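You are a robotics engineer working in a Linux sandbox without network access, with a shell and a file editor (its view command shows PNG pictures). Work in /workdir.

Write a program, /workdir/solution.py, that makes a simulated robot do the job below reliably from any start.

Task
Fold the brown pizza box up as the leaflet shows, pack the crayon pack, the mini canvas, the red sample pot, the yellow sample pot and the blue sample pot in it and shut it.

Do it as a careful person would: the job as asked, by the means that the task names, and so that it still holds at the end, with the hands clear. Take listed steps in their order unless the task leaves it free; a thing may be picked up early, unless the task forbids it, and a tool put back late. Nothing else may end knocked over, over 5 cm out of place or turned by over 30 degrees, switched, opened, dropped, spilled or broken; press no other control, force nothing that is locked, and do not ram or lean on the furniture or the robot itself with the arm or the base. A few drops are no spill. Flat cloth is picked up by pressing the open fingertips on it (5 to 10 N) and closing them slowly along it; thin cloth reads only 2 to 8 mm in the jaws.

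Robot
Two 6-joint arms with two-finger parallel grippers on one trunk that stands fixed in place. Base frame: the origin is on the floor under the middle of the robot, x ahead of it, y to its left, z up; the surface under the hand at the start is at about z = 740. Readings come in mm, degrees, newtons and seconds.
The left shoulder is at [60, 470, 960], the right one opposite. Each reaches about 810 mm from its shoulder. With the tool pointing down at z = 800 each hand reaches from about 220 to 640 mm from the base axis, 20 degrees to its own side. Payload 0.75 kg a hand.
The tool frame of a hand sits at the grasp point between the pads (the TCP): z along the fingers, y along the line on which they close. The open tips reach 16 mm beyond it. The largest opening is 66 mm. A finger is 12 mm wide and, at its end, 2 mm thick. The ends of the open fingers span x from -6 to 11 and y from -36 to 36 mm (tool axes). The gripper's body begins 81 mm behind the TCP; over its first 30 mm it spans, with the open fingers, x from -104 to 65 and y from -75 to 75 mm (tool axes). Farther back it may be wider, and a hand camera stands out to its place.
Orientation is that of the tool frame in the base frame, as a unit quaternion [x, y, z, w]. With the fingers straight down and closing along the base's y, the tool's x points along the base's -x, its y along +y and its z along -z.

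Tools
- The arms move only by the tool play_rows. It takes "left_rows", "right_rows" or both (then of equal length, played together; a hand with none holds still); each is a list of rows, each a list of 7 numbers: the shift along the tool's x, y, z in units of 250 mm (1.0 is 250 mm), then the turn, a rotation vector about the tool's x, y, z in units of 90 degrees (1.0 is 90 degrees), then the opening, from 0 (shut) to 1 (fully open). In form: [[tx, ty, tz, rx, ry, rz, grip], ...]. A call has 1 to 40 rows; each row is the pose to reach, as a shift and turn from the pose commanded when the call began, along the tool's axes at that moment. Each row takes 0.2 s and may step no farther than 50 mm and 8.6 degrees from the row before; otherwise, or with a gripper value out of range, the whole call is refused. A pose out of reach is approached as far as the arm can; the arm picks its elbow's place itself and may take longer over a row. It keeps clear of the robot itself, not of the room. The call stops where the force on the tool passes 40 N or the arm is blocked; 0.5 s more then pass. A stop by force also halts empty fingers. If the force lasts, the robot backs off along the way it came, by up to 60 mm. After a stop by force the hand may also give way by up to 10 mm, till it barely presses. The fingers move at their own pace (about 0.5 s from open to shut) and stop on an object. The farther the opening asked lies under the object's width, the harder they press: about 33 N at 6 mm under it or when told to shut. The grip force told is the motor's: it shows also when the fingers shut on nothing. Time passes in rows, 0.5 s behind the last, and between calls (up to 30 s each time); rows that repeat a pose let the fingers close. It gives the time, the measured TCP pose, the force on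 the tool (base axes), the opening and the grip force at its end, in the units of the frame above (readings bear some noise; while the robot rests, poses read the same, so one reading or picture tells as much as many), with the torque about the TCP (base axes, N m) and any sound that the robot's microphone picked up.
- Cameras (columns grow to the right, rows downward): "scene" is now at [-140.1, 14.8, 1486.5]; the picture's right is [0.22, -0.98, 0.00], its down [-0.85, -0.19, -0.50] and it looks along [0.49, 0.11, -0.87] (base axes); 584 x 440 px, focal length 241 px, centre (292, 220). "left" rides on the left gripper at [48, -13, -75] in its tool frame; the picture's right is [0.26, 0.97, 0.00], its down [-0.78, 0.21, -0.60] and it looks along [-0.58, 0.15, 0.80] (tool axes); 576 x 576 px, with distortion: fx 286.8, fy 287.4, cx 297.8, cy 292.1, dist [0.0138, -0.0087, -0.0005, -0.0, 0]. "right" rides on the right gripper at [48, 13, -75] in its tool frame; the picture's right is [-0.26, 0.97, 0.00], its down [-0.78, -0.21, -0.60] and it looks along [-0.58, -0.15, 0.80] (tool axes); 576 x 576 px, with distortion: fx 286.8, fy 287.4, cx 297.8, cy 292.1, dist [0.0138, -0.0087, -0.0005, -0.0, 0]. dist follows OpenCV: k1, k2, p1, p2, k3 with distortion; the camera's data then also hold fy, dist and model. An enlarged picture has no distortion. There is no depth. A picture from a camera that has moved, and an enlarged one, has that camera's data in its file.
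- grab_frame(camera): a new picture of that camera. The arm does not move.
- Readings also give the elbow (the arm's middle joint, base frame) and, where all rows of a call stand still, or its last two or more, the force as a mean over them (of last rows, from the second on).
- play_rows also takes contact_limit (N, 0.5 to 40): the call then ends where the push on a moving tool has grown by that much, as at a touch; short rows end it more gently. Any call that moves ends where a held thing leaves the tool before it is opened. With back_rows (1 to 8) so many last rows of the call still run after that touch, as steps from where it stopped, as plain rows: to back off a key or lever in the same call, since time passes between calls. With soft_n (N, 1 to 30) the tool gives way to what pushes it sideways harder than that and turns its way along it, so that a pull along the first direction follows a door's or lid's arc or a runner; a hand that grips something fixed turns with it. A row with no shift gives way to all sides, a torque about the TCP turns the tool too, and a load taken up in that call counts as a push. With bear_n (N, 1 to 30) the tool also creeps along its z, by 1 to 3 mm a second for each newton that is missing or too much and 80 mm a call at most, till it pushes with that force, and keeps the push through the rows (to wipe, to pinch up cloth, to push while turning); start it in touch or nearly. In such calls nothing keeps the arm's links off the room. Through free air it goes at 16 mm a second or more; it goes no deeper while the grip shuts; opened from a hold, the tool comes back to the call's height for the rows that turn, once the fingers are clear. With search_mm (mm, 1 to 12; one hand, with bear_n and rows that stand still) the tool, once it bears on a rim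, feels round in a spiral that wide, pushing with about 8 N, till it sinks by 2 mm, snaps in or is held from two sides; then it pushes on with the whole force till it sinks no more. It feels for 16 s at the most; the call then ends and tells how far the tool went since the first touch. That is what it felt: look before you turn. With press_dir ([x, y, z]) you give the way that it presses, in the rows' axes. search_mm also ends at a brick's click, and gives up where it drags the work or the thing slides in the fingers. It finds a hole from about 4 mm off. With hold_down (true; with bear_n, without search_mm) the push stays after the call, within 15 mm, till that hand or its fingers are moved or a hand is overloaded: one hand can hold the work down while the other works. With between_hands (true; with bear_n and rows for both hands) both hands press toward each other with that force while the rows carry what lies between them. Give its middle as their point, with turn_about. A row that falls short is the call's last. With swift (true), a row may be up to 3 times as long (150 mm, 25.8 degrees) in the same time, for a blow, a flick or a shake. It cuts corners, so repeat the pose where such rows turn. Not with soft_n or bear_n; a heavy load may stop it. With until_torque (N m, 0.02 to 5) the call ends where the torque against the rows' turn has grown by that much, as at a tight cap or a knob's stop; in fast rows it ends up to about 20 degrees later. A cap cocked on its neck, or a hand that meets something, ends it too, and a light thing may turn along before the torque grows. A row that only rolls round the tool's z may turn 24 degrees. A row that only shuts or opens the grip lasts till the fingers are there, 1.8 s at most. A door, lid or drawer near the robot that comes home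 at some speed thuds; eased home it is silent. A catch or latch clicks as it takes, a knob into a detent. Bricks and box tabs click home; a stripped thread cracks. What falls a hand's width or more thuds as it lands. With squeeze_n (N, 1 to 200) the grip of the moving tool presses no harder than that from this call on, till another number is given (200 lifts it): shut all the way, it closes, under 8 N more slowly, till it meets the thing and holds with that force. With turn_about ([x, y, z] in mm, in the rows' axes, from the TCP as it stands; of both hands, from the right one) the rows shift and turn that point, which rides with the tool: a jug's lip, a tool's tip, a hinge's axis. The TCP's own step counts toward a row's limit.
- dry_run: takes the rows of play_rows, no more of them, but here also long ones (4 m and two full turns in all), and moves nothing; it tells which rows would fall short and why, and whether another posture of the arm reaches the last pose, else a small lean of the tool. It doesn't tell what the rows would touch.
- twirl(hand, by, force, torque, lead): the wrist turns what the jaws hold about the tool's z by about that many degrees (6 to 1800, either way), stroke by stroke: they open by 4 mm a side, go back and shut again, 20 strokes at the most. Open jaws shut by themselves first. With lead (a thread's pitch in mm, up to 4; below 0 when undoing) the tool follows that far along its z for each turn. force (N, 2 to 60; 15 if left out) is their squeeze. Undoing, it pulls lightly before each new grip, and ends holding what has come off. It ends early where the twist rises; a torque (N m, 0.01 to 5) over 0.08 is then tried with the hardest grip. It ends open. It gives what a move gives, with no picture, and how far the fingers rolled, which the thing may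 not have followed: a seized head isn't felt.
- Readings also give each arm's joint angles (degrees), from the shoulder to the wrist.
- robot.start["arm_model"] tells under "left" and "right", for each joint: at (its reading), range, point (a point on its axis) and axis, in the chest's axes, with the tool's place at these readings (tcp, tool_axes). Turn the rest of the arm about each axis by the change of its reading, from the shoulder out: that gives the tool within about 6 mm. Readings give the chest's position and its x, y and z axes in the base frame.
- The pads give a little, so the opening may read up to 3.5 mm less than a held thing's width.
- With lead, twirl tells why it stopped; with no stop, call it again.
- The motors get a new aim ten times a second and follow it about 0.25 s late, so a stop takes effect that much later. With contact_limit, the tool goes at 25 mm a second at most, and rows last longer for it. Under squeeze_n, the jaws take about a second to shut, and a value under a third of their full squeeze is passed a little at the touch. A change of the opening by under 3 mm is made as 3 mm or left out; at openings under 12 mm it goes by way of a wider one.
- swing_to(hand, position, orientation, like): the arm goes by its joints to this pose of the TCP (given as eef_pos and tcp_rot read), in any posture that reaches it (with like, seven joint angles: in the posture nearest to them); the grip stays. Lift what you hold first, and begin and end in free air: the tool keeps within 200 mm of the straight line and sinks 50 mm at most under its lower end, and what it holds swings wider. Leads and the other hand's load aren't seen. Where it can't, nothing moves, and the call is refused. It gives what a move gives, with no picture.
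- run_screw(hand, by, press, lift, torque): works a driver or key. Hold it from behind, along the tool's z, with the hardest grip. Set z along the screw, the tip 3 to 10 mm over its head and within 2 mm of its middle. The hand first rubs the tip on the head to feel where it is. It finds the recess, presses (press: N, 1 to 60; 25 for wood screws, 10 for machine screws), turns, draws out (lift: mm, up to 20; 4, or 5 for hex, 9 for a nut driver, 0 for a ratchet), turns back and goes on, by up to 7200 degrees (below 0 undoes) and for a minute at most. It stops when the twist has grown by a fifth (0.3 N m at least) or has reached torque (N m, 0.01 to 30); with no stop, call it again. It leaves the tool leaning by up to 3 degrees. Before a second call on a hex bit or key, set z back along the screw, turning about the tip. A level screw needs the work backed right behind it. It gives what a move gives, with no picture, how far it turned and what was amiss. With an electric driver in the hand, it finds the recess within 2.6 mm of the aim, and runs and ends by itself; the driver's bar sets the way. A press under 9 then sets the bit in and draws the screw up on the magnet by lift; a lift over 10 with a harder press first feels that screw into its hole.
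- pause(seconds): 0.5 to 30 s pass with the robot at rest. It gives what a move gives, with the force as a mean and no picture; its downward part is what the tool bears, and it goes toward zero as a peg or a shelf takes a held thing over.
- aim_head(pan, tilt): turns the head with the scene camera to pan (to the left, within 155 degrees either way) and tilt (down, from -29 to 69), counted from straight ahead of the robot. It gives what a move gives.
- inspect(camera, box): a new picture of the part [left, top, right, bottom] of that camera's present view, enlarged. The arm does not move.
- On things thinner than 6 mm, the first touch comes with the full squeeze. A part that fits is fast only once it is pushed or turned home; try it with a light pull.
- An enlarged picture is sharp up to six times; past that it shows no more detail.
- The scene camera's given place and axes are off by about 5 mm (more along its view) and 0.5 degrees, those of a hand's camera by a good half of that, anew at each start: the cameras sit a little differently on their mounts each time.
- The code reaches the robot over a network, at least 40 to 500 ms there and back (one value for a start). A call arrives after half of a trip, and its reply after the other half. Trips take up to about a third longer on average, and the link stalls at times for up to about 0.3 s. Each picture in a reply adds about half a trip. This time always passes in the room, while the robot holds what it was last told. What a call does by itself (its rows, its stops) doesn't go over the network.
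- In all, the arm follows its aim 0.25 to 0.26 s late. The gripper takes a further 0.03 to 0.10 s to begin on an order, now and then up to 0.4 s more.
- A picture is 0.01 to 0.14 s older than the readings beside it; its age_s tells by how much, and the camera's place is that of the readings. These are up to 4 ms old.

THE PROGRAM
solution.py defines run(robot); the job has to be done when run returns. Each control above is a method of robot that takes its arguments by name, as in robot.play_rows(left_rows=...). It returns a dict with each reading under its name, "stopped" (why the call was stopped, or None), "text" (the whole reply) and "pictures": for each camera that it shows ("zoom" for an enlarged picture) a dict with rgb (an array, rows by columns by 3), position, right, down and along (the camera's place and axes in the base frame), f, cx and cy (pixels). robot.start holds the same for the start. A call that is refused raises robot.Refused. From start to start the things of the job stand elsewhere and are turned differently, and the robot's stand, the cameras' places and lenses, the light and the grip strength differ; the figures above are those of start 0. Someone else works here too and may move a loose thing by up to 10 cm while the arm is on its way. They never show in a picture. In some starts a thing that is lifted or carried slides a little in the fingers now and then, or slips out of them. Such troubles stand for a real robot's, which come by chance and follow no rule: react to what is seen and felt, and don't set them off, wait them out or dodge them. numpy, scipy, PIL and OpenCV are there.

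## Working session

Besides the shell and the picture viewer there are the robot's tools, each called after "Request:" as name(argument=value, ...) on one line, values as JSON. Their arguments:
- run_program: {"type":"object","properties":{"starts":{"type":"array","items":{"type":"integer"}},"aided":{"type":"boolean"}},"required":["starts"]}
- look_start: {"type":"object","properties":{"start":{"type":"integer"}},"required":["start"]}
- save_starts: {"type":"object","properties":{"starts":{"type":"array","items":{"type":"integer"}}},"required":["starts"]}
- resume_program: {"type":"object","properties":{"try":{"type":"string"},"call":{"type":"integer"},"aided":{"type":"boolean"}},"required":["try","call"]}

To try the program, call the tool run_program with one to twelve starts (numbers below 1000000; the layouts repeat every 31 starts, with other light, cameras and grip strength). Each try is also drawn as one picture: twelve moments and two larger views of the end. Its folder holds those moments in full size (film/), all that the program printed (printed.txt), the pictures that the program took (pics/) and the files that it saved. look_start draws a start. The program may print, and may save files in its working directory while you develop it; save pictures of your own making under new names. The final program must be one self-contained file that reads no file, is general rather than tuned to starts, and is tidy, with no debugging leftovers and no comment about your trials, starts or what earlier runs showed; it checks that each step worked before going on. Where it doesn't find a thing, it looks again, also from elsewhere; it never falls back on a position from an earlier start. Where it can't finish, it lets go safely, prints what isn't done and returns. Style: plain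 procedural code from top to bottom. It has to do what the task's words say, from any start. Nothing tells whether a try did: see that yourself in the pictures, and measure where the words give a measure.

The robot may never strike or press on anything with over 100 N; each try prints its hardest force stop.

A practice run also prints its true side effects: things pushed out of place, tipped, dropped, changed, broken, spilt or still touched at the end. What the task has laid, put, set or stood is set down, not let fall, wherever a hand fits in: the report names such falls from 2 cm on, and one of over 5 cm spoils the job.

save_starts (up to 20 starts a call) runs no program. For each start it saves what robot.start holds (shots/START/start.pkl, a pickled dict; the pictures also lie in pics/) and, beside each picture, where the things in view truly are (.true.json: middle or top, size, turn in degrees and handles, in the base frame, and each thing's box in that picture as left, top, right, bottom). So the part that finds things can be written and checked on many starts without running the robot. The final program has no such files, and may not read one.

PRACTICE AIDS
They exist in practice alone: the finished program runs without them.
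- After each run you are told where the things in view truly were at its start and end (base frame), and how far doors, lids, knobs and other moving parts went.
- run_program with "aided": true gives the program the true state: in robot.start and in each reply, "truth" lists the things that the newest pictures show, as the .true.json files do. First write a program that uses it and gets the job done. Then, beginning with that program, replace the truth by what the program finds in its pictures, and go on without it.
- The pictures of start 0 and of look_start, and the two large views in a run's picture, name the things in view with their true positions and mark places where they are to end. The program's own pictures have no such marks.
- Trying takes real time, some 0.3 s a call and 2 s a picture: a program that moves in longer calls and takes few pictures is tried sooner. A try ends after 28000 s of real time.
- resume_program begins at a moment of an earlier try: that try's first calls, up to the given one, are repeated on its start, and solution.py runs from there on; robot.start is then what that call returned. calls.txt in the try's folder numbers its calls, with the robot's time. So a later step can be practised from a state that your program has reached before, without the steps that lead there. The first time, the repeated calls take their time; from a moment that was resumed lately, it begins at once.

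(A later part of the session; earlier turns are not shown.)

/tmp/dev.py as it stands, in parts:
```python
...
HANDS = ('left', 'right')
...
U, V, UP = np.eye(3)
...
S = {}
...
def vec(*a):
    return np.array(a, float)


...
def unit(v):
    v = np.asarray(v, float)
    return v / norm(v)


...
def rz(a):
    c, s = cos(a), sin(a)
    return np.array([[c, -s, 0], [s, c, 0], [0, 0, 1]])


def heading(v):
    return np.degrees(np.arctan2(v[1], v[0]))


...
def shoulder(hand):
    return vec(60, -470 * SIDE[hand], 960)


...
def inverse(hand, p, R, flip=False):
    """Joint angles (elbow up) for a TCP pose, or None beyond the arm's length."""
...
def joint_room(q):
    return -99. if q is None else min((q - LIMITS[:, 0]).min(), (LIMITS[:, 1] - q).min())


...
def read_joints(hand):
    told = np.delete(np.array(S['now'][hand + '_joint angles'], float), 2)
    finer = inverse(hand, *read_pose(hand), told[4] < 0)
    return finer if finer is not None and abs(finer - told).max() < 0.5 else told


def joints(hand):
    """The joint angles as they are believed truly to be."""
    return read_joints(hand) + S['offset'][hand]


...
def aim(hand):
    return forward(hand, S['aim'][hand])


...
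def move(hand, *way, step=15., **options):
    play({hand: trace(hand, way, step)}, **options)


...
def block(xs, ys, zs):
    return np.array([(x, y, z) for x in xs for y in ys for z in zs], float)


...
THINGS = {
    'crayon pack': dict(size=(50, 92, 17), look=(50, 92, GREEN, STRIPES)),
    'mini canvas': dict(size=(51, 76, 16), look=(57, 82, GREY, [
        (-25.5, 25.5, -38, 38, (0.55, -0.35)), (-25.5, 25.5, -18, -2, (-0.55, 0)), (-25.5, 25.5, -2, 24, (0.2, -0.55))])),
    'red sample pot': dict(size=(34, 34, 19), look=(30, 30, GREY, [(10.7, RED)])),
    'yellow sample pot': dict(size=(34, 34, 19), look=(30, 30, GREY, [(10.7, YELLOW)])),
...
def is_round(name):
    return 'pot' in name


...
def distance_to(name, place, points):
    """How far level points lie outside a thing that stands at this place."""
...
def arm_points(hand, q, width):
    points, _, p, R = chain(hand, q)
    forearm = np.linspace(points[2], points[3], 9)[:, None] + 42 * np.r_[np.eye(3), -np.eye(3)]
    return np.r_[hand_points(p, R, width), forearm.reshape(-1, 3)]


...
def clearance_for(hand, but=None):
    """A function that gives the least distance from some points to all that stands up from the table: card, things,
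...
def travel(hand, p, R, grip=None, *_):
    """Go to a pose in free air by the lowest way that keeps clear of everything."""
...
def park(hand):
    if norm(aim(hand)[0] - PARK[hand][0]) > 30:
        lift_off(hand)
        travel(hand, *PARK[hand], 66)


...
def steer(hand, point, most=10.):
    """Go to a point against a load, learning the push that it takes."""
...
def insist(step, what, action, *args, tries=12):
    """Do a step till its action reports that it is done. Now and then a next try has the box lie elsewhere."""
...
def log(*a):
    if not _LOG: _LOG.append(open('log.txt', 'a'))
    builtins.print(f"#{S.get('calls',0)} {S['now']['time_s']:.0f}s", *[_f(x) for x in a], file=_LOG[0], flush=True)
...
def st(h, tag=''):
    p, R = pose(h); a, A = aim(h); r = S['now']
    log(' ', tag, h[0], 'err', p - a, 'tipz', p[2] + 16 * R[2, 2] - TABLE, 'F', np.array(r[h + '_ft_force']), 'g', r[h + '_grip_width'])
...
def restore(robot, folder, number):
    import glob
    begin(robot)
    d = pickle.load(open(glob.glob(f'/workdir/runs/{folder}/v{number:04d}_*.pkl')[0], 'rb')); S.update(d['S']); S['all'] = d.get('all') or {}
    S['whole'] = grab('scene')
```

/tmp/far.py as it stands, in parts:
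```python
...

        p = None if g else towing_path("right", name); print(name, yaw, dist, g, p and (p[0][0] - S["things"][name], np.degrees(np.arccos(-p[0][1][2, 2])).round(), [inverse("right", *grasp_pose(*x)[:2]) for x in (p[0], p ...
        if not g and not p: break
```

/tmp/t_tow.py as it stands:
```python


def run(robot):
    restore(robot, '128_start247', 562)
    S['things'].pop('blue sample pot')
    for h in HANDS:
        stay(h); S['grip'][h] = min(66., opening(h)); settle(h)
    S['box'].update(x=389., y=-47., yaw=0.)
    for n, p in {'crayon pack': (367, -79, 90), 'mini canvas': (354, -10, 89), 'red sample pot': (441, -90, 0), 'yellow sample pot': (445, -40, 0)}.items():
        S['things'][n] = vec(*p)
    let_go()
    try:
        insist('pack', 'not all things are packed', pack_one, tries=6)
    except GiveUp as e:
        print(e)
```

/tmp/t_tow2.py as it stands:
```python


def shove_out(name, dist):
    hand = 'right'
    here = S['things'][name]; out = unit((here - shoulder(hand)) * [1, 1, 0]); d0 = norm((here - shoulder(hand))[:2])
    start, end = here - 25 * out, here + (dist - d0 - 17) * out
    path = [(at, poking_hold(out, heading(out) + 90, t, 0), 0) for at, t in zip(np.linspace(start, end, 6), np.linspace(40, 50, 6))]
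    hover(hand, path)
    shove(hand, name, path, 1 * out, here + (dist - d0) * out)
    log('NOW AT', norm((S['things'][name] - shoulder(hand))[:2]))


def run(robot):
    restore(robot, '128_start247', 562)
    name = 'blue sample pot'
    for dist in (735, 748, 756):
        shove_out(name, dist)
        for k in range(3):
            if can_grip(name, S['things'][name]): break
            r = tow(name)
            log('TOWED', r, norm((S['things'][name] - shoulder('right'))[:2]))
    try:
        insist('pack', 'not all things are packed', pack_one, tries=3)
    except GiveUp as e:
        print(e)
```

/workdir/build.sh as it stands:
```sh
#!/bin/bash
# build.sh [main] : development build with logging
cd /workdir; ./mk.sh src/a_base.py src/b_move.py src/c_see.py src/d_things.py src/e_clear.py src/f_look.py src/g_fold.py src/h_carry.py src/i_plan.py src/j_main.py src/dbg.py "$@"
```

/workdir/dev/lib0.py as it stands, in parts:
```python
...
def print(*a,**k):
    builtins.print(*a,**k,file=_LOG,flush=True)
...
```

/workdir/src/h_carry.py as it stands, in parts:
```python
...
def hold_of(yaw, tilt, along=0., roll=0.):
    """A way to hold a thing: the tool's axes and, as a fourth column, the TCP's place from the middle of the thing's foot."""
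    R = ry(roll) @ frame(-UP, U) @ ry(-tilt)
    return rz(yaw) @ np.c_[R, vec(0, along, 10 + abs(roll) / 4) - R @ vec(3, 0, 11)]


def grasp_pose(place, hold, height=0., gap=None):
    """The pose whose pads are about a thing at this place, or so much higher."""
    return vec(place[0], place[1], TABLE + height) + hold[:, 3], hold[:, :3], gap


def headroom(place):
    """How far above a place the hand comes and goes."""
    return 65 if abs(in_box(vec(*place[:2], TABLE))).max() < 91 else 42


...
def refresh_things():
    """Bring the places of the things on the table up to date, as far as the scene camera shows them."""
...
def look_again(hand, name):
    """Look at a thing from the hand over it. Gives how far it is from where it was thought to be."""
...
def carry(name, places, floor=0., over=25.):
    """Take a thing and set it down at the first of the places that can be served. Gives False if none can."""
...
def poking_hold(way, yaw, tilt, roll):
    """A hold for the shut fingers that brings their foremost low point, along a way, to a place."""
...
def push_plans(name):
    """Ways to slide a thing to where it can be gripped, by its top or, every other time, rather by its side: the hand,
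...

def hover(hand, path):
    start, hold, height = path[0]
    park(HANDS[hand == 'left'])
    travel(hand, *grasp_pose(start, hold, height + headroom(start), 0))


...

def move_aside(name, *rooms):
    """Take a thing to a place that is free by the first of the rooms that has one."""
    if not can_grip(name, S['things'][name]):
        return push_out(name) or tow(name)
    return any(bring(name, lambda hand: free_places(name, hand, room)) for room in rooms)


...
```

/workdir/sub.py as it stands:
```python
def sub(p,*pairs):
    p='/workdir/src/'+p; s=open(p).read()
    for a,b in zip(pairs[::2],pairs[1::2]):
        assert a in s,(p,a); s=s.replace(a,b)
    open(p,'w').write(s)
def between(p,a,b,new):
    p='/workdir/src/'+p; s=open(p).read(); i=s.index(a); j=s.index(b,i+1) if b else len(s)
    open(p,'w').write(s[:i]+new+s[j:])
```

```bash
cd /workdir && python3 - <<'E'
exec(open('/workdir/sub.py').read())
between('h_carry.py', 'def hover(hand, path):', 'def move_aside(', '''def hover(hand, path, gap=0.):
    start, hold, height = path[0]
    park(HANDS[hand == 'left'])
    travel(hand, *grasp_pose(start, hold, height + headroom(start), gap))


def shove(hand, name, path, push, goal, gap=0.):
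    """Come down at the start of a path, pinch a thing if the fingers are open, slide it along and see where it has got to."""
    log('push', name, hand, S['things'][name], goal, push, path[0][0], path[0][1][:, 2], path[-1][1][:, 2])
    (start, first, height), (end, last, _) = path[0], path[-1]
    move(hand, grasp_pose(start, first, 22), step=8, squeeze_n=200)
    move(hand, grasp_pose(*path[0]) + (push * UP,), step=5)
    if gap:
        move(hand, aim(hand) + (0,), squeeze_n=8)
    st(hand, 'on it'), log(joints(hand), read_joints(hand))  # dev
    move(hand, *[grasp_pose(*point) + (push,) for point in path[1:]], step=5)
    if gap:
        move(hand, aim(hand) + (gap,))
    S['things'][name] = goal
    S['pushes'][name] += 1
    move(hand, grasp_pose(end - 2 * push * [1, 1, 0], last, height + 8), grasp_pose(end, last, height + headroom(end)), step=10)
    park(hand)
    refresh_things()


def push_out(name):
    """Slide a thing that cannot be gripped where it is to where it can. Gives False if there is no way."""
    for hand, path, push, goal in push_plans(name):
        hover(hand, path)
        shove(hand, name, path, push, goal)
        return True
    return False


def towing_path(hand, name, gap):
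    """Places, holds and heights that take the fingertips toward the shoulder from as far out as they get: about a pot or,
    shut, on the top of a flat thing."""
    here, clearance = S['things'][name], clearance_for(hand, name)
    spots = here + block(range(-45, 46), range(-45, 46), (0,))
    spots = spots[np.argsort(norm((spots - shoulder(hand))[:, :2], axis=1))]
    for inset, tilt in itertools.product(range(16, -3 if gap else 3, -2), (46, 52, 57) if gap else (46,)):
        start = spots[distance_to(name, here, spots) < -inset][0]
        out = unit((start - shoulder(hand)) * [1, 1, 0])
        path = [(start - 50 * t * out, hold_of(heading(out) + 90, tilt - 12 * t * (not gap)), 5 if gap else THINGS[name]['size'][2] - 4)
                for t in np.linspace(0, 1, 6)]
        track = [inverse(hand, *grasp_pose(*point)[:2]) for point in path]
        if all(joint_room(q) > max(0, -S['offset'][hand][1]) and clearance(arm_points(hand, q, gap)) > 8 for q in track):
            return path


def tow(name):
    """Draw a thing that lies beyond the grip's reach nearer, with the arm at full stretch. Gives False if that is too short."""
    hand, far = min([(hand, norm((S['things'][name] - shoulder(hand))[:2])) for hand in HANDS], key=lambda pair: pair[1])
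    gap = 50. * is_round(name)
    path = far > 710 and towing_path(hand, name, gap)
    if not path:
        return False
    hover(hand, path, gap)
    if look_again(hand, name) < 8:
        path = towing_path(hand, name, gap) or path
        way = path[-1][0] - path[0][0]
        shove(hand, name, path, (2 * unit(way) - 5 * UP) * (not gap), S['things'][name] + way, gap)
    return True


''')
sub('h_carry.py', "tilt - 12 * t * (not gap))", "tilt - 12 * t)")
E
./build.sh && cp solution.py /tmp/dev.py && sed -i 's/towing_path("right", name)/towing_path("right", name, 50 * is_round(name))/' /tmp/far.py && python3 /tmp/far.py blue canvas | cut -c1-220; sed -i 's/tries=6/tries=3/' /tmp/t_tow.py; ./build.sh /tmp/t_tow.py
```

```text
{'x': np.float64(390.69987636704184), 'y': np.float64(-49.658467715601745), 'yaw': np.float64(-4.290612055462581), 'far side': np.float64(90.78301081022467), 'near side': np.float64(86.99132397076565), 'far back ear': np
blue sample pot 0 690 True None 0.0
blue sample pot 0 700 True None 0.0
blue sample pot 0 710 True None 0.0
blue sample pot 0 720 True None 0.0
blue sample pot 0 730 False (array([0., 0., 0.]), np.float64(46.0), [array([20. , 68.6, 42.9,  0. , 22.5, -0. ]), array([20. , 60.7, 53.6,  0. , 31.8, -0. ])]) 0.1
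blue sample pot 0 740 False (array([0., 0., 0.]), np.float64(52.0), [array([20. , 69.3, 44.9, -0. , 13.9, -0. ]), array([20. , 60.3, 57.1,  0. , 22.6,  0. ])]) 0.1
blue sample pot 0 750 False (array([-4., -2.,  0.]), np.float64(57.0), [array([20. , 69.8, 46.9, -0. ,  6.3,  0. ]), array([20. , 60. , 60.4, -0. , 14.6,  0. ])]) 0.1
blue sample pot 0 760 False (array([-14.,  -5.,   0.]), np.float64(57.0), [array([20. , 69.7, 47.2,  0. ,  6.1, -0. ]), array([20. , 59.9, 60.6,  0. , 14.5, -0. ])]) 0.1
blue sample pot 0 770 False None 0.1
mini canvas 0 690 False (array([-9., -3.,  0.]), np.float64(46.0), [array([20. , 55.9, 68.1, -0. , 10. ,  0. ]), array([20. , 49.7, 74.7, -0. , 21.6,  0. ])]) 0.1
mini canvas 0 700 False (array([-9., -3.,  0.]), np.float64(46.0), [array([20. , 57.8, 64. , -0. , 12.2,  0. ]), array([20. , 51.5, 71.1, -0. , 23.5,  0. ])]) 0.0
mini canvas 0 710 False (array([-9., -3.,  0.]), np.float64(46.0), [array([20. , 59.9, 59.6, -0. , 14.5,  0. ]), array([20. , 53.4, 67.1, -0. , 25.5, -0. ])]) 0.0
mini canvas 0 720 False (array([-9., -3.,  0.]), np.float64(46.0), [array([20. , 62.2, 54.7,  0. , 17. , -0. ]), array([20. , 55.4, 63. , -0. , 27.7,  0. ])]) 0.0
mini canvas 0 730 False (array([-9., -3.,  0.]), np.float64(46.0), [array([20. , 64.8, 49.3, -0. , 19.9,  0. ]), array([20. , 57.6, 58.4, -0. , 30. ,  0. ])]) 0.0
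mini canvas 0 740 False (array([-9., -3.,  0.]), np.float64(46.0), [array([20. , 67.8, 43. , -0. , 23.1,  0. ]), array([20. , 60. , 53.5, -0. , 32.5,  0. ])]) 0.0
mini canvas 0 750 False (array([-14.,  -1.,   0.]), np.float64(46.0), [array([20.3, 70. , 38.6, -0. , 25.4,  0. ]), array([20.3, 61.6, 50.2, -0. , 34.2,  0. ])]) 0.1
mini canvas 0 760 False None 0.1
mini canvas 45 690 False (array([-23.,   1.,   0.]), np.float64(46.0), [array([20.8, 53.8, 72.6,  0. ,  7.6, -0. ]), array([20.8, 47.7, 78.8, -0. , 19.4,  0. ])]) 0.1
mini canvas 45 700 False (array([-23.,   1.,   0.]), np.float64(46.0), [array([20.7, 55.6, 68.8,  0. ,  9.6, -0. ]), array([20.7, 49.4, 75.4, -0. , 21.2,  0. ])]) 0.1
mini canvas 45 710 False (array([-23.,   1.,   0.]), np.float64(46.0), [array([20.7, 57.5, 64.7, -0. , 11.8,  0. ]), array([20.7, 51.2, 71.7, -0. , 23.1,  0. ])]) 0.1
mini canvas 45 720 False (array([-23.,   1.,   0.]), np.float64(46.0), [array([20.7, 59.6, 60.4,  0. , 14.1, -0. ]), array([20.7, 53. , 67.8,  0. , 25.1, -0. ])]) 0.0
mini canvas 45 730 False (array([-23.,   1.,   0.]), np.float64(46.0), [array([20.7, 61.8, 55.6, -0. , 16.6,  0. ]), array([20.7, 55. , 63.7,  0. , 27.3, -0. ])]) 0.0
mini canvas 45 740 False (array([-23.,   1.,   0.]), np.float64(46.0), [array([20.7, 64.3, 50.3,  0. , 19.4, -0. ]), array([20.7, 57.2, 59.2,  0. , 29.6, -0. ])]) 0.0
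mini canvas 45 750 False (array([-23.,   1.,   0.]), np.float64(46.0), [array([20.7, 67.3, 44.2,  0. , 22.5, -0. ]), array([20.7, 59.6, 54.4,  0. , 32.1, -0. ])]) 0.0
mini canvas 45 760 False (array([-26.,   0.,   0.]), np.float64(46.0), [array([20.7, 69.7, 39.3,  0. , 25.1, -0. ]), array([20.7, 61.4, 50.7,  0. , 34. , -0. ])]) 0.0
mini canvas 45 770 False (array([-37.,  -4.,   0.]), np.float64(46.0), [array([20.7, 69. , 40.6,  0. , 24.4, -0. ]), array([20.7, 60.9, 51.6,  0. , 33.5, -0. ])]) 0.0
mini canvas 45 780 False None 0.0
mini canvas 90 690 True None 0.0
mini canvas 90 700 True None 0.0
mini canvas 90 710 True None 0.0
mini canvas 90 720 True None 0.0
mini canvas 90 730 True None 0.0
mini canvas 90 740 True None 0.0
mini canvas 90 750 False (array([-19., -12.,   0.]), np.float64(46.0), [array([19.6, 67.1, 44.7,  0. , 22.3, -0. ]), array([19.6, 59.4, 54.7, -0. , 31.9,  0. ])]) 0.0
mini canvas 90 760 False (array([-24.,  -4.,   0.]), np.float64(46.0), [array([20.3, 69.8, 38.9, -0. , 25.3, -0. ]), array([20.3, 61.5, 50.4,  0. , 34.1, -0. ])]) 0.0
mini canvas 90 770 False (array([-31., -14.,   0.]), np.float64(46.0), [array([19.8, 69.8, 38.9,  0. , 25.3, -0. ]), array([19.8, 61.5, 50.4,  0. , 34.1, -0. ])]) 0.1
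mini canvas 90 780 False None 0.0
```

Request:
resume_program(try="123_start247", call=540, aided=true)

```text
start 247: the program ran to its end; ended at 1229 s after 28 calls; force stops 0; side effects: none; picture: runs/132_start247/film.png
truly, at the start (base frame, mm): brown pizza box middle [385.0, 145.0, 741.0], turned 29.0 degrees; crayon pack middle [385.0, -145.0, 748.0], turned 25.0 degrees; brown pizza box inside top [384.0, 146.0, 742.0], turned 29.0 degrees; mini canvas middle [258.0, -162.0, 748.0], turned -46.0 degrees; red sample pot middle [496.0, -133.0, 749.0], turned 71.0 degrees; yellow sample pot middle [570.0, -135.0, 749.0], turned 129.0 degrees; blue sample pot middle [687.0, -158.0, 749.0], turned -102.0 degrees; brown pizza box left side middle [282.0, 87.0, 741.0], turned to 0.0 degrees (shut 90.0, open 0.0); brown pizza box left front ear middle [342.0, -19.0, 741.0], turned to -0.0 degrees (shut 90.0, open 0.0); brown pizza box back wall middle [326.0, 250.0, 741.0], turned to -0.0 degrees (shut 90.0, open 0.0); brown pizza box left back ear middle [224.0, 192.0, 741.0], turned to 0.0 degrees (shut 90.0, open 0.0); brown pizza box front wall middle [444.0, 39.0, 741.0], turned to -0.0 degrees (shut 90.0, open 0.0); brown pizza box inner wall middle [471.0, -10.0, 741.0], turned to -0.0 degrees (shut 90.0, open 0.0); brown pizza box wall top middle [457.0, 14.0, 741.0], turned to -0.0 degrees (shut 90.0, open 0.0); brown pizza box right side middle [487.0, 202.0, 741.0], turned to 0.0 degrees (shut 90.0, open 0.0); brown pizza box right back ear middle [428.0, 306.0, 741.0], turned to 0.0 degrees (shut 90.0, open 0.0)
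truly, at the end (base frame, mm): brown pizza box middle [388.0, -50.0, 741.0], turned 0.0 degrees; crayon pack middle [366.0, -82.0, 750.0], turned 90.0 degrees; brown pizza box inside top [388.0, -49.0, 742.0], turned 0.0 degrees; mini canvas middle [353.0, -13.0, 750.0], turned 89.0 degrees; red sample pot middle [440.0, -93.0, 751.0], turned 26.0 degrees; yellow sample pot middle [444.0, -43.0, 751.0], turned 99.0 degrees; blue sample pot middle [746.0, -135.0, 749.0], turned -97.0 degrees; brown pizza box lid flap middle [388.0, 259.0, 862.0], turned to 59.5 degrees (shut 90.0, open 0.0); brown pizza box wall top middle [388.0, -143.0, 793.0], turned to 90.6 degrees (shut 90.0, open 0.0); brown pizza box front wall middle [388.0, -145.0, 767.0], turned to 89.5 degrees (shut 90.0, open 0.0); brown pizza box inner wall middle [388.0, -140.0, 767.0], turned to 88.6 degrees (shut 90.0, open 0.0); brown pizza box left lid wing middle [300.0, 169.0, 823.0], turned to 89.8 degrees (shut 90.0, open 0.0); brown pizza box lid middle [388.0, 174.0, 802.0], turned to -1.7 degrees (shut 90.0, open 0.0)
truly, parts that move: brown pizza box left side turns from 90 (shut) to 0 (open) degrees: 0 at the start, 0 to 89.7 on the way, 89.7 at the end; brown pizza box left front ear turns from 90 (shut) to 0 (open) degrees: -0 at the start, -0 to -0 on the way, -0 at the end; brown pizza box back wall turns from 90 (shut) to 0 (open) degrees: -0 at the start, -0 to 26.5 on the way, 26.5 at the end; brown pizza box left back ear turns from 90 (shut) to 0 (open) degrees: 0 at the start, 0 to 0 on the way, 0 at the end; brown pizza box front wall turns from 90 (shut) to 0 (open) degrees: -0 at the start, -0 to 89.5 on the way, 89.5 at the end; brown pizza box inner wall turns from 90 (shut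) to 0 (open) degrees: -0 at the start, -0 to 88.6 on the way, 88.6 at the end; brown pizza box wall top turns from 90 (shut) to 0 (open) degrees: -0 at the start, -0 to 90.6 on the way, 90.6 at the end; brown pizza box right side turns from 90 (shut) to 0 (open) degrees: 0 at the start, 0 to 89.5 on the way, 89.5 at the end
not all things are packed (the blue sample pot cannot be taken)
```

```bash
cd /workdir; cut -c1-230 runs/132_start247/log.txt | head -40; grep -A1 shove runs/132_start247/trace.txt | grep tip | head -40
```

```text
#567 1173s spot scene blue sample pot 0.65 [716.0 -130.2] 0.0
#568 1173s spot scene blue sample pot 0.46 [560.9 291.8] 0.0
#569 1173s spot scene blue sample pot 0.94 [745.4 -132.8] 0.0
#570 1173s spot scene blue sample pot 0.95 [745.4 -132.8] 0.0
#570 1173s plan pack [389.0 -47.0 0.0] least 41
#570 1173s STEP pack
#571 1173s   see [388.6 -47.2 0.5] share 0.97  [0.6 2.8 0.5] {}
#572 1173s spot scene blue sample pot 0.95 [745.4 -132.8] 0.0
#574 1189s spot right blue sample pot 0.85 [744.8 -133.4] 0.0
#574 1189s push blue sample pot right [744.8 -133.4 0.0] [700.0 -155.6 0.0] [-0.0 -0.0 -0.0] [726.8 -139.4 0.0] [0.8 0.4 -0.5] [0.6 0.3 -0.7]
#577 1197s   on it r err [0.9 -0.6 2.9] tipz 17.7 F [1.9 0.4 -0.8] g 0.0
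#577 1197s [26.3 69.1 47.8 -0.8 5.8 0.9] [25.4 69.0 48.1 0.1 7.0 -0.2]
#583 1210s spot scene blue sample pot 0.64 [717.4 -129.3] 0.0
#583 1210s spot scene blue sample pot 0.95 [746.6 -128.5] 0.0
#584 1210s spot scene blue sample pot 0.95 [746.6 -128.5] 0.0
#584 1210s plan pack [388.6 -47.2 0.5] least 42
#584 1210s STEP pack
#585 1210s   see [388.6 -47.2 0.5] share 0.98  [0.6 2.8 0.5] {}
#586 1210s spot scene blue sample pot 0.95 [746.6 -128.5] 0.0
#586 1210s HITCH pack the blue sample pot cannot be taken
#587 1210s   see [388.6 -47.2 0.5] share 0.98  [0.6 2.8 0.5] {}
#588 1210s spot scene blue sample pot 0.95 [746.6 -128.5] 0.0
#588 1210s plan pack [388.6 -47.2 0.5] least 42
#588 1210s STEP pack
#589 1210s   see [388.6 -47.2 0.5] share 0.98  [0.6 2.8 0.5] {}
#590 1210s spot scene blue sample pot 0.95 [746.6 -128.5] 0.0
#590 1210s HITCH pack the blue sample pot cannot be taken
       r tip [342.4 -92.6 34.2] err [-0.2 -0.0 2.4] F [3.5 1.6 -1.2] g 50.2
       r tip [343.4 -92.0 18.5] err [0.7 0.6 3.7] F [2.0 1.7 0.1] g 50.2
       r tip [343.5 -93.2 17.7] err [0.9 -0.6 2.9] F [1.9 0.4 -0.8] g 0.0
       r tip [297.7 -114.9 13.8] err [0.3 -0.4 0.2] F [0.9 -0.8 -0.4] g 0.0
       r tip [297.9 -114.5 14.1] err [0.5 -0.1 0.5] F [1.9 1.6 -0.5] g 49.9
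       r tip [297.8 -115.8 54.6] err [0.3 -1.4 -1.0] F [0.6 -1.0 0.4] g 49.9
```

```bash
cd /workdir && sed -i 's/for dist in (735, 748, 756)/for dist in (738, 750, 756, 761)/' /tmp/t_tow2.py && sed -i 's/np.linspace(40, 50, 6)/np.linspace(40, 54, 6)/' /tmp/t_tow2.py && ./build.sh /tmp/t_tow2.py
```

```text
(no output)
```

Request:
resume_program(try="128_start247", call=561, aided=true)

```text
start 247: the program crashed; ended at 1368 s after 58 calls; force stops 0; side effects: none; picture: runs/133_start247/film.png
truly, at the start (base frame, mm): brown pizza box middle [385.0, 145.0, 741.0], turned 29.0 degrees; crayon pack middle [385.0, -145.0, 748.0], turned 25.0 degrees; brown pizza box inside top [384.0, 146.0, 742.0], turned 29.0 degrees; mini canvas middle [258.0, -162.0, 748.0], turned -46.0 degrees; red sample pot middle [496.0, -133.0, 749.0], turned 71.0 degrees; yellow sample pot middle [570.0, -135.0, 749.0], turned 129.0 degrees; blue sample pot middle [687.0, -158.0, 749.0], turned -102.0 degrees; brown pizza box left side middle [282.0, 87.0, 741.0], turned to 0.0 degrees (shut 90.0, open 0.0); brown pizza box left front ear middle [342.0, -19.0, 741.0], turned to -0.0 degrees (shut 90.0, open 0.0); brown pizza box back wall middle [326.0, 250.0, 741.0], turned to -0.0 degrees (shut 90.0, open 0.0); brown pizza box left back ear middle [224.0, 192.0, 741.0], turned to 0.0 degrees (shut 90.0, open 0.0); brown pizza box front wall middle [444.0, 39.0, 741.0], turned to -0.0 degrees (shut 90.0, open 0.0); brown pizza box inner wall middle [471.0, -10.0, 741.0], turned to -0.0 degrees (shut 90.0, open 0.0); brown pizza box wall top middle [457.0, 14.0, 741.0], turned to -0.0 degrees (shut 90.0, open 0.0); brown pizza box right side middle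 [487.0, 202.0, 741.0], turned to 0.0 degrees (shut 90.0, open 0.0); brown pizza box right back ear middle [428.0, 306.0, 741.0], turned to 0.0 degrees (shut 90.0, open 0.0)
truly, at the end (base frame, mm): brown pizza box middle [390.0, -51.0, 741.0], turned -5.0 degrees; crayon pack middle [365.0, -78.0, 750.0], turned 85.0 degrees; brown pizza box inside top [390.0, -50.0, 742.0], turned -5.0 degrees; mini canvas middle [359.0, -12.0, 750.0], turned 85.0 degrees; red sample pot middle [438.0, -97.0, 751.0], turned 11.0 degrees; yellow sample pot middle [446.0, -47.0, 751.0], turned 100.0 degrees; blue sample pot middle [745.0, -130.0, 749.0], turned -103.0 degrees; brown pizza box lid flap middle [415.0, 259.0, 858.0], turned to 59.8 degrees (shut 90.0, open 0.0); brown pizza box wall top middle [382.0, -143.0, 793.0], turned to 89.9 degrees (shut 90.0, open 0.0); brown pizza box front wall middle [382.0, -145.0, 767.0], turned to 89.5 degrees (shut 90.0, open 0.0); brown pizza box inner wall middle [382.0, -140.0, 767.0], turned to 89.3 degrees (shut 90.0, open 0.0); brown pizza box left lid wing middle [320.0, 176.0, 821.0], turned to 89.8 degrees (shut 90.0, open 0.0); brown pizza box lid middle [408.0, 173.0, 800.0], turned to -1.9 degrees (shut 90.0, open 0.0)
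truly, parts that move: brown pizza box left side turns from 90 (shut) to 0 (open) degrees: 0 at the start, 0 to 89.2 on the way, 89.2 at the end; brown pizza box left front ear turns from 90 (shut) to 0 (open) degrees: -0 at the start, -0 to -0 on the way, -0 at the end; brown pizza box back wall turns from 90 (shut) to 0 (open) degrees: -0 at the start, -0 to 25.5 on the way, 25.5 at the end; brown pizza box left back ear turns from 90 (shut) to 0 (open) degrees: 0 at the start, 0 to 0 on the way, 0 at the end; brown pizza box front wall turns from 90 (shut) to 0 (open) degrees: -0 at the start, -0 to 89.5 on the way, 89.5 at the end; brown pizza box inner wall turns from 90 (shut) to 0 (open) degrees: -0 at the start, -0 to 89.3 on the way, 89.3 at the end; brown pizza box wall top turns from 90 (shut) to 0 (open) degrees: -0 at the start, -0 to 89.9 on the way, 89.9 at the end; brown pizza box right side turns from 90 (shut) to 0 (open) degrees: 0 at the start, 0 to 89.2 on the way, 89.2 at the end
Traceback (most recent call last):
  File "solution.py", line 2395, in run
    shove_out(name, dist)
    ~~~~~~~~~^^^^^^^^^^^^
  File "solution.py", line 2386, in shove_out
    hover(hand, path)
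    ~~~~~^^^^^^^^^^^^
  File "solution.py", line 1847, in hover
    travel(hand, *grasp_pose(start, hold, height + headroom(start), gap))
    ~~~~~~^^^^^^^^^^^^^^^^^^^^^^^^^^^^^^^^^^^^^^^^^^^^^^^^^^^^^^^^^^^^^^^
  File "solution.py", line 939, in travel
    raise Hitch('a place is out of the %s arm\'s reach' % hand)
<run_path>.Hitch: a place is out of the right arm's reach
```

```bash
cd /workdir; grep -v "spot\|see\|s \[" runs/133_start247/log.txt | cut -c1-200 | head -50
```

```text
#564 1236s push blue sample pot right [689.4 -152.2 0.0] [718.8 -137.3 0.0] [0.9 0.5 -0.0] [667.1 -163.4 0.0] [0.6 0.3 -0.8] [0.7 0.4 -0.6]
#566 1239s   on it r err [1.8 0.8 4.8] tipz 16.3 F [2.0 0.4 -0.4] g 0.0
#571 1251s NOW AT 738.6
#573 1256s push blue sample pot right [719.1 -135.3 0.0] [674.5 -158.0 0.0] [-0.0 -0.0 -0.0] [719.1 -135.3 0.0] [0.7 0.4 -0.6] [0.6 0.3 -0.8]
#576 1262s   on it r err [0.5 1.6 6.1] tipz 20.5 F [-5.3 -1.6 0.4] g 32.8
#582 1275s TOWED True 687.9
#583 1280s push blue sample pot right [673.1 -158.0 0.0] [728.4 -129.8 0.0] [0.9 0.5 -0.0] [650.8 -169.3 0.0] [0.6 0.3 -0.8] [0.7 0.4 -0.6]
#585 1283s   on it r err [0.1 0.7 2.1] tipz 13.6 F [-4.4 -1.0 -0.9] g 0.0
#590 1296s NOW AT 750.4
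#592 1301s push blue sample pot right [729.3 -129.5 0.0] [684.8 -152.2 0.0] [-0.0 -0.0 -0.0] [723.3 -132.5 0.0] [0.7 0.4 -0.5] [0.6 0.3 -0.7]
#595 1307s   on it r err [-0.2 -0.2 2.4] tipz 17.2 F [-1.9 -1.5 1.3] g 32.5
#601 1320s TOWED True 700.9
#602 1325s push blue sample pot right [684.2 -151.1 0.0] [733.2 -126.0 0.0] [0.9 0.5 -0.0] [661.9 -162.5 0.0] [0.6 0.3 -0.8] [0.7 0.4 -0.6]
#604 1328s   on it r err [1.4 -0.8 1.7] tipz 13.2 F [3.9 1.7 -0.8] g 0.0
#609 1342s NOW AT 757.2
#611 1346s push blue sample pot right [735.0 -125.7 0.0] [690.4 -148.3 0.0] [-0.0 -0.0 -0.0] [725.0 -133.7 0.0] [0.7 0.4 -0.5] [0.6 0.3 -0.7]
#614 1354s   on it r err [1.4 0.8 2.5] tipz 17.3 F [-0.3 0.3 -0.3] g 0.0
#620 1368s TOWED True 768.2
#620 1368s TOWED False 768.2
#620 1368s TOWED False 768.2
```

```bash
cd /workdir && python3 - <<'E'
exec(open('/workdir/sub.py').read())
between('h_carry.py', 'def towing_path(', 'def tow(', '''def towing_path(hand, name, gap):
    """Places, holds and heights that take the fingertips toward the shoulder from as near a thing's middle as they get:
    about a pot or, shut, on the top of a flat thing."""
    here, clearance = S['things'][name], clearance_for(hand, name)
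    out, height = unit((here - shoulder(hand)) * [1, 1, 0]), 3 if gap else THINGS[name]['size'][2] - 4
    starts = [here - short * out for short in range(0, 44, 2) if distance_to(name, here, here - short * out) < -2]
    for start, tilt in itertools.product(starts, (46, 51, 56) if gap else (46,)):
        path = [(start - 50 * t * out, hold_of(heading(out) + 90, tilt - 12 * t), height) for t in np.linspace(0, 1, 6)]
        track = [inverse(hand, *grasp_pose(*point)[:2]) for point in path]
        if all(joint_room(q) > max(0, -S['offset'][hand][1]) and clearance(arm_points(hand, q, gap)) > 8 for q in track):
            return path


''')
E
cat > /tmp/t_tow3.py <<'E'


def shove_out(name, dist):
    hand = 'right'; half = THINGS[name]['size'][0] / 2
    here = S['things'][name]; out = unit((here - shoulder(hand)) * [1, 1, 0]); d0 = norm((here - shoulder(hand))[:2])
    start, end = here - (half + 8) * out, here + (dist - d0 - half) * out
    path = [(at, poking_hold(out, heading(out) + 90, t, 0), 0) for at, t in zip(np.linspace(start, end, 6), np.linspace(30 if d0 < 650 else 40, 54, 6))]
    hover(hand, path)
    shove(hand, name, path, 1 * out, here + (dist - d0) * out)
    log('NOW AT', norm((S['things'][name] - shoulder(hand))[:2]), S['things'][name])


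def run(robot):
    restore(robot, '128_start247', 562)
    try:
        shove_out('blue sample pot', 754)
        insist('pack', 'not all things are packed', pack_one, tries=5)
        for name, dist in (('crayon pack', 738), ('mini canvas', 748)):
            at = shoulder('right') + 590 * rz(29) @ U
            log('OUT', carry(name, lambda hand: [vec(at[0], at[1], 29)] * (hand == 'right'), 0, 66))
            shove_out(name, dist)
            insist('pack', 'not all things are packed', pack_one, tries=6)
    except (GiveUp, Hitch) as e:
        print(e)
E
./build.sh /tmp/t_tow3.py
```

```text
(no output)
```

Request:
resume_program(try="128_start247", call=561, aided=true)

```text
start 247: the program ran to its end; ended at 1355 s after 50 calls; force stops 0; side effects: none; picture: runs/134_start247/film.png
truly, at the start (base frame, mm): brown pizza box middle [385.0, 145.0, 741.0], turned 29.0 degrees; crayon pack middle [385.0, -145.0, 748.0], turned 25.0 degrees; brown pizza box inside top [384.0, 146.0, 742.0], turned 29.0 degrees; mini canvas middle [258.0, -162.0, 748.0], turned -46.0 degrees; red sample pot middle [496.0, -133.0, 749.0], turned 71.0 degrees; yellow sample pot middle [570.0, -135.0, 749.0], turned 129.0 degrees; blue sample pot middle [687.0, -158.0, 749.0], turned -102.0 degrees; brown pizza box left side middle [282.0, 87.0, 741.0], turned to 0.0 degrees (shut 90.0, open 0.0); brown pizza box left front ear middle [342.0, -19.0, 741.0], turned to -0.0 degrees (shut 90.0, open 0.0); brown pizza box back wall middle [326.0, 250.0, 741.0], turned to -0.0 degrees (shut 90.0, open 0.0); brown pizza box left back ear middle [224.0, 192.0, 741.0], turned to 0.0 degrees (shut 90.0, open 0.0); brown pizza box front wall middle [444.0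, 39.0, 741.0], turned to -0.0 degrees (shut 90.0, open 0.0); brown pizza box inner wall middle [471.0, -10.0, 741.0], turned to -0.0 degrees (shut 90.0, open 0.0); brown pizza box wall top middle [457.0, 14.0, 741.0], turned to -0.0 degrees (shut 90.0, open 0.0); brown pizza box right side middle [487.0, 202.0, 741.0], turned to 0.0 degrees (shut 90.0, open 0.0); brown pizza box right back ear middle [428.0, 306.0, 741.0], turned to 0.0 degrees (shut 90.0, open 0.0)
truly, at the end (base frame, mm): brown pizza box middle [406.0, -52.0, 741.0], turned -4.0 degrees; crayon pack middle [381.0, -79.0, 750.0], turned 85.0 degrees; brown pizza box inside top [406.0, -51.0, 742.0], turned -4.0 degrees; mini canvas middle [374.0, -14.0, 750.0], turned 85.0 degrees; red sample pot middle [455.0, -98.0, 751.0], turned 11.0 degrees; yellow sample pot middle [462.0, -48.0, 751.0], turned 100.0 degrees; blue sample pot middle [745.0, -132.0, 749.0], turned -97.0 degrees; brown pizza box wall top middle [399.0, -145.0, 793.0], turned to 90.1 degrees (shut 90.0, open 0.0); brown pizza box inner wall middle [400.0, -142.0, 767.0], turned to 89.1 degrees (shut 90.0, open 0.0); brown pizza box front wall middle [399.0, -147.0, 767.0], turned to 89.5 degrees (shut 90.0, open 0.0); brown pizza box right side middle [497.0, -59.0, 767.0], turned to 89.3 degrees (shut 90.0, open 0.0); brown pizza box left side middle [315.0, -46.0, 767.0], turned to 89.3 degrees (shut 90.0, open 0.0); brown pizza box right back ear middle [476.0, 36.0, 767.0], turned to 88.2 degrees (shut 90.0, open 0.0); brown pizza box left back ear middle [349.0, 45.0, 767.0], turned to 89.2 degrees (shut 90.0, open 0.0); brown pizza box back wall middle [414.0, 66.0, 752.0], turned to 24.9 degrees (shut 90.0, open 0.0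); brown pizza box lid middle [422.0, 173.0, 798.0], turned to -2.1 degrees (shut 90.0, open 0.0)
truly, parts that move: brown pizza box left side turns from 90 (shut) to 0 (open) degrees: 0 at the start, 0 to 89.3 on the way, 89.3 at the end; brown pizza box left front ear turns from 90 (shut) to 0 (open) degrees: -0 at the start, -0 to -0 on the way, -0 at the end; brown pizza box back wall turns from 90 (shut) to 0 (open) degrees: -0 at the start, -0 to 25.5 on the way, 24.9 at the end; brown pizza box left back ear turns from 90 (shut) to 0 (open) degrees: 0 at the start, 0 to 89.4 on the way, 89.2 at the end; brown pizza box front wall turns from 90 (shut) to 0 (open) degrees: -0 at the start, -0 to 89.9 on the way, 89.5 at the end; brown pizza box inner wall turns from 90 (shut) to 0 (open) degrees: -0 at the start, -0 to 89.9 on the way, 89.1 at the end; brown pizza box wall top turns from 90 (shut) to 0 (open) degrees: -0 at the start, -0 to 90.7 on the way, 90.1 at the end; brown pizza box right side turns from 90 (shut) to 0 (open) degrees: 0 at the start, 0 to 89.3 on the way, 89.3 at the end
not all things are packed (the blue sample pot cannot be taken)
```

```bash
cd /workdir; grep -v "spot\|see\|s \[\|plan" runs/134_start247/log.txt | cut -c1-200 | head -70
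```

```text
#564 1235s push blue sample pot right [689.4 -152.2 0.0] [733.1 -130.1 0.0] [0.9 0.5 -0.0] [667.1 -163.4 0.0] [0.6 0.3 -0.8] [0.7 0.4 -0.6]
#566 1239s   on it r err [0.9 -0.9 2.6] tipz 14.1 F [2.2 0.3 -0.3] g 0.0
#571 1252s NOW AT 755.7 [734.5 -129.0 0.0]
#572 1252s STEP pack
#576 1271s push blue sample pot right [735.4 -129.6 0.0] [690.7 -152.1 0.0] [-0.0 -0.0 -0.0] [724.6 -135.0 0.0] [0.7 0.4 -0.6] [0.6 0.3 -0.7]
#579 1279s   on it r err [0.1 0.3 4.2] tipz 17.0 F [-5.6 -1.7 0.8] g 0.0
#586 1292s STEP pack
#588 1292s HITCH pack the blue sample pot cannot be taken
#590 1292s STEP pack
#592 1292s HITCH pack the blue sample pot cannot be taken
#594 1292s STEP pack
#596 1292s HITCH pack the blue sample pot cannot be taken
#608 1352s pulled [410.0 -50.0 -4.0] [406.7 -49.5 -3.5]
#609 1352s STEP pack
#612 1355s HITCH pack the blue sample pot cannot be taken
```

```bash
cd /workdir && python3 - <<'E'
exec(open('/workdir/sub.py').read())
sub('h_carry.py', """    if gap:
        move(hand, aim(hand) + (0,), squeeze_n=8)
""", """    if gap:
        steer(hand, grasp_pose(*path[0]) + (push,), 2)
        move(hand, aim(hand) + (0, S['push'][hand]), squeeze_n=8)
""")
E
sed -i "s/shove_out('blue sample pot', 754)/shove_out('blue sample pot', 752)/; s/pack_one, tries=5/pack_one, tries=3/" /tmp/t_tow3.py; ./build.sh /tmp/t_tow3.py
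```

```text
(no output)
```

Request:
resume_program(try="128_start247", call=561, aided=true)

```text
start 247: the program ran to its end; ended at 1308 s after 33 calls; force stops 0; side effects: none; picture: runs/135_start247/film.png
truly, at the start (base frame, mm): brown pizza box middle [385.0, 145.0, 741.0], turned 29.0 degrees; crayon pack middle [385.0, -145.0, 748.0], turned 25.0 degrees; brown pizza box inside top [384.0, 146.0, 742.0], turned 29.0 degrees; mini canvas middle [258.0, -162.0, 748.0], turned -46.0 degrees; red sample pot middle [496.0, -133.0, 749.0], turned 71.0 degrees; yellow sample pot middle [570.0, -135.0, 749.0], turned 129.0 degrees; blue sample pot middle [687.0, -158.0, 749.0], turned -102.0 degrees; brown pizza box left side middle [282.0, 87.0, 741.0], turned to 0.0 degrees (shut 90.0, open 0.0); brown pizza box left front ear middle [342.0, -19.0, 741.0], turned to -0.0 degrees (shut 90.0, open 0.0); brown pizza box back wall middle [326.0, 250.0, 741.0], turned to -0.0 degrees (shut 90.0, open 0.0); brown pizza box left back ear middle [224.0, 192.0, 741.0], turned to 0.0 degrees (shut 90.0, open 0.0); brown pizza box front wall middle [444.0, 39.0, 741.0], turned to -0.0 degrees (shut 90.0, open 0.0); brown pizza box inner wall middle [471.0, -10.0, 741.0], turned to -0.0 degrees (shut 90.0, open 0.0); brown pizza box wall top middle [457.0, 14.0, 741.0], turned to -0.0 degrees (shut 90.0, open 0.0); brown pizza box right side middle [487.0, 202.0, 741.0], turned to 0.0 degrees (shut 90.0, open 0.0); brown pizza box right back ear middle [428.0, 306.0, 741.0], turned to 0.0 degrees (shut 90.0, open 0.0)
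truly, at the end (base frame, mm): brown pizza box middle [390.0, -51.0, 741.0], turned -5.0 degrees; crayon pack middle [365.0, -78.0, 750.0], turned 85.0 degrees; brown pizza box inside top [390.0, -50.0, 742.0], turned -5.0 degrees; mini canvas middle [359.0, -12.0, 750.0], turned 85.0 degrees; red sample pot middle [438.0, -97.0, 751.0], turned 11.0 degrees; yellow sample pot middle [446.0, -47.0, 751.0], turned 100.0 degrees; blue sample pot middle [756.0, -125.0, 749.0], turned -96.0 degrees; brown pizza box lid flap middle [415.0, 259.0, 858.0], turned to 59.8 degrees (shut 90.0, open 0.0); brown pizza box wall top middle [382.0, -143.0, 793.0], turned to 89.9 degrees (shut 90.0, open 0.0); brown pizza box front wall middle [382.0, -145.0, 767.0], turned to 89.5 degrees (shut 90.0, open 0.0); brown pizza box inner wall middle [382.0, -140.0, 767.0], turned to 89.3 degrees (shut 90.0, open 0.0); brown pizza box left lid wing middle [320.0, 176.0, 821.0], turned to 89.8 degrees (shut 90.0, open 0.0); brown pizza box lid middle [408.0, 173.0, 800.0], turned to -1.9 degrees (shut 90.0, open 0.0)
truly, parts that move: brown pizza box left side turns from 90 (shut) to 0 (open) degrees: 0 at the start, 0 to 89.2 on the way, 89.2 at the end; brown pizza box left front ear turns from 90 (shut) to 0 (open) degrees: -0 at the start, -0 to -0 on the way, -0 at the end; brown pizza box back wall turns from 90 (shut) to 0 (open) degrees: -0 at the start, -0 to 25.5 on the way, 25.5 at the end; brown pizza box left back ear turns from 90 (shut) to 0 (open) degrees: 0 at the start, 0 to 0 on the way, 0 at the end; brown pizza box front wall turns from 90 (shut) to 0 (open) degrees: -0 at the start, -0 to 89.5 on the way, 89.5 at the end; brown pizza box inner wall turns from 90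 (shut) to 0 (open) degrees: -0 at the start, -0 to 89.3 on the way, 89.3 at the end; brown pizza box wall top turns from 90 (shut) to 0 (open) degrees: -0 at the start, -0 to 89.9 on the way, 89.9 at the end; brown pizza box right side turns from 90 (shut) to 0 (open) degrees: 0 at the start, 0 to 89.2 on the way, 89.2 at the end
not all things are packed (the blue sample pot cannot be taken)
```

```bash
cd /workdir; grep -v "spot\|see\|s \[\|plan" runs/135_start247/log.txt | cut -c1-200 | head -70
```

```text
#564 1235s push blue sample pot right [689.4 -152.2 0.0] [731.3 -131.0 0.0] [0.9 0.5 -0.0] [667.1 -163.4 0.0] [0.6 0.3 -0.8] [0.7 0.4 -0.6]
#566 1239s   on it r err [1.8 0.5 4.7] tipz 16.3 F [0.6 -0.3 -0.5] g 0.0
#571 1252s NOW AT 753.5 [732.4 -129.9 0.0]
#572 1252s STEP pack
#576 1270s push blue sample pot right [733.0 -130.5 0.0] [688.3 -153.1 0.0] [-0.0 -0.0 -0.0] [724.0 -135.0 0.0] [0.7 0.4 -0.6] [0.6 0.3 -0.7]
#582 1281s   on it r err [-1.1 0.3 1.7] tipz 14.4 F [-0.1 0.0 -0.8] g 0.0
#589 1295s STEP pack
#591 1295s HITCH pack the blue sample pot cannot be taken
#593 1295s STEP pack
#595 1295s HITCH pack the blue sample pot cannot be taken
```

```bash
cd /workdir && python3 - <<'E'
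exec(open('/workdir/sub.py').read())
sub('h_carry.py', "here - short * out) < -2]", "here - short * out) < -8]", "3 if gap else THINGS", "4 if gap else THINGS", "(46, 51, 56) if gap", "(46, 52, 57) if gap",
"""        steer(hand, grasp_pose(*path[0]) + (push,), 2)
        move(hand, aim(hand) + (0, S['push'][hand]), squeeze_n=8)
""", """        move(hand, aim(hand) + (0,), squeeze_n=8)
""")
E
sed -i "s/shove_out('blue sample pot', 752)/shove_out('blue sample pot', 746)/" /tmp/t_tow3.py; ./build.sh /tmp/t_tow3.py
```

```text
(no output)
```

Request:
resume_program(try="128_start247", call=561, aided=true)

```text
start 247: the program ran to its end; ended at 1329 s after 45 calls; force stops 0; side effects: kit box roll is still touched; picture: runs/136_start247/film.png
truly, at the start (base frame, mm): brown pizza box middle [385.0, 145.0, 741.0], turned 29.0 degrees; crayon pack middle [385.0, -145.0, 748.0], turned 25.0 degrees; brown pizza box inside top [384.0, 146.0, 742.0], turned 29.0 degrees; mini canvas middle [258.0, -162.0, 748.0], turned -46.0 degrees; red sample pot middle [496.0, -133.0, 749.0], turned 71.0 degrees; yellow sample pot middle [570.0, -135.0, 749.0], turned 129.0 degrees; blue sample pot middle [687.0, -158.0, 749.0], turned -102.0 degrees; brown pizza box left side middle [282.0, 87.0, 741.0], turned to 0.0 degrees (shut 90.0, open 0.0); brown pizza box left front ear middle [342.0, -19.0, 741.0], turned to -0.0 degrees (shut 90.0, open 0.0); brown pizza box back wall middle [326.0, 250.0, 741.0], turned to -0.0 degrees (shut 90.0, open 0.0); brown pizza box left back ear middle [224.0, 192.0, 741.0], turned to 0.0 degrees (shut 90.0, open 0.0); brown pizza box front wall middle [444.0, 39.0, 741.0], turned to -0.0 degrees (shut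 90.0, open 0.0); brown pizza box inner wall middle [471.0, -10.0, 741.0], turned to -0.0 degrees (shut 90.0, open 0.0); brown pizza box wall top middle [457.0, 14.0, 741.0], turned to -0.0 degrees (shut 90.0, open 0.0); brown pizza box right side middle [487.0, 202.0, 741.0], turned to 0.0 degrees (shut 90.0, open 0.0); brown pizza box right back ear middle [428.0, 306.0, 741.0], turned to 0.0 degrees (shut 90.0, open 0.0)
truly, at the end (base frame, mm): brown pizza box middle [390.0, -51.0, 741.0], turned -5.0 degrees; crayon pack middle [365.0, -78.0, 751.0], turned 85.0 degrees; brown pizza box inside top [390.0, -50.0, 742.0], turned -5.0 degrees; mini canvas middle [359.0, -12.0, 750.0], turned 85.0 degrees; red sample pot middle [438.0, -98.0, 752.0], turned 11.0 degrees; yellow sample pot middle [446.0, -47.0, 752.0], turned 100.0 degrees; blue sample pot middle [424.0, -4.0, 752.0], turned -112.0 degrees; brown pizza box left front ear middle [320.0, -138.0, 767.0], turned to 89.6 degrees (shut 90.0, open 0.0); brown pizza box inner wall middle [382.0, -140.0, 767.0], turned to 88.9 degrees (shut 90.0, open 0.0); brown pizza box wall top middle [382.0, -143.0, 793.0], turned to 90.3 degrees (shut 90.0, open 0.0); brown pizza box front wall middle [382.0, -145.0, 767.0], turned to 89.4 degrees (shut 90.0, open 0.0); brown pizza box left side middle [299.0, -44.0, 767.0], turned to 89.2 degrees (shut 90.0, open 0.0); brown pizza box right side middle [481.0, -58.0, 767.0], turned to 89.2 degrees (shut 90.0, open 0.0); brown pizza box left back ear middle [334.0, 46.0, 768.0], turned to 89.4 degrees (shut 90.0, open 0.0); brown pizza box back wall middle [399.0, 67.0, 753.0], turned to 25.5 degrees (shut 90.0, open 0.0); brown pizza box right back ear middle [460.0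, 37.0, 768.0], turned to 88.3 degrees (shut 90.0, open 0.0)
truly, parts that move: brown pizza box left side turns from 90 (shut) to 0 (open) degrees: 0 at the start, 0 to 89.2 on the way, 89.2 at the end; brown pizza box left front ear turns from 90 (shut) to 0 (open) degrees: -0 at the start, -0 to 89.6 on the way, 89.6 at the end; brown pizza box back wall turns from 90 (shut) to 0 (open) degrees: -0 at the start, -0 to 25.5 on the way, 25.5 at the end; brown pizza box left back ear turns from 90 (shut) to 0 (open) degrees: 0 at the start, 0 to 89.4 on the way, 89.4 at the end; brown pizza box front wall turns from 90 (shut) to 0 (open) degrees: -0 at the start, -0 to 89.5 on the way, 89.4 at the end; brown pizza box inner wall turns from 90 (shut) to 0 (open) degrees: -0 at the start, -0 to 89.3 on the way, 88.9 at the end; brown pizza box wall top turns from 90 (shut) to 0 (open) degrees: -0 at the start, -0 to 90.3 on the way, 90.3 at the end; brown pizza box right side turns from 90 (shut) to 0 (open) degrees: 0 at the start, 0 to 89.2 on the way, 89.2 at the end
the right arm cannot follow its way
```

```bash
cd /workdir; grep -v "spot\|see\|s \[\|plan" runs/136_start247/log.txt | cut -c1-200 | head -70
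```

```text
#564 1235s push blue sample pot right [689.4 -152.2 0.0] [725.9 -133.7 0.0] [0.9 0.5 -0.0] [667.1 -163.4 0.0] [0.6 0.3 -0.8] [0.7 0.4 -0.6]
#566 1239s   on it r err [1.6 0.3 4.2] tipz 15.7 F [1.5 0.5 -0.4] g 0.0
#571 1251s NOW AT 746.5 [725.9 -132.6 0.0]
#572 1251s STEP pack
#576 1270s push blue sample pot right [726.8 -133.2 0.0] [682.2 -155.8 0.0] [-0.0 -0.0 -0.0] [725.0 -134.1 0.0] [0.7 0.4 -0.5] [0.6 0.3 -0.7]
#579 1276s   on it r err [0.4 1.9 4.2] tipz 18.1 F [-2.9 -0.4 0.1] g 32.8
#586 1289s STEP pack
#594 1302s take blue sample pot right height -0.37 width 32.8 tilt 42.0 off 0.0 to [424.0 -0.2 85.9]
#598 1313s   put r err [-1.4 0.1 1.1] tipz 10.1 F [0.9 2.2 -2.0] g 32.8
#602 1318s STEP pack
#604 1321s OUT False
#605 1324s push crayon pack right [366.8 -75.0 85.7] [512.7 112.8 85.7] [0.6 0.8 -0.0] [346.6 -101.0 85.7] [0.3 0.4 -0.9] [0.5 0.6 -0.6]
#607 1329s   on it r err [4.0 10.8 15.3] tipz 25.6 F [1.3 5.3 9.9] g 0.0
```

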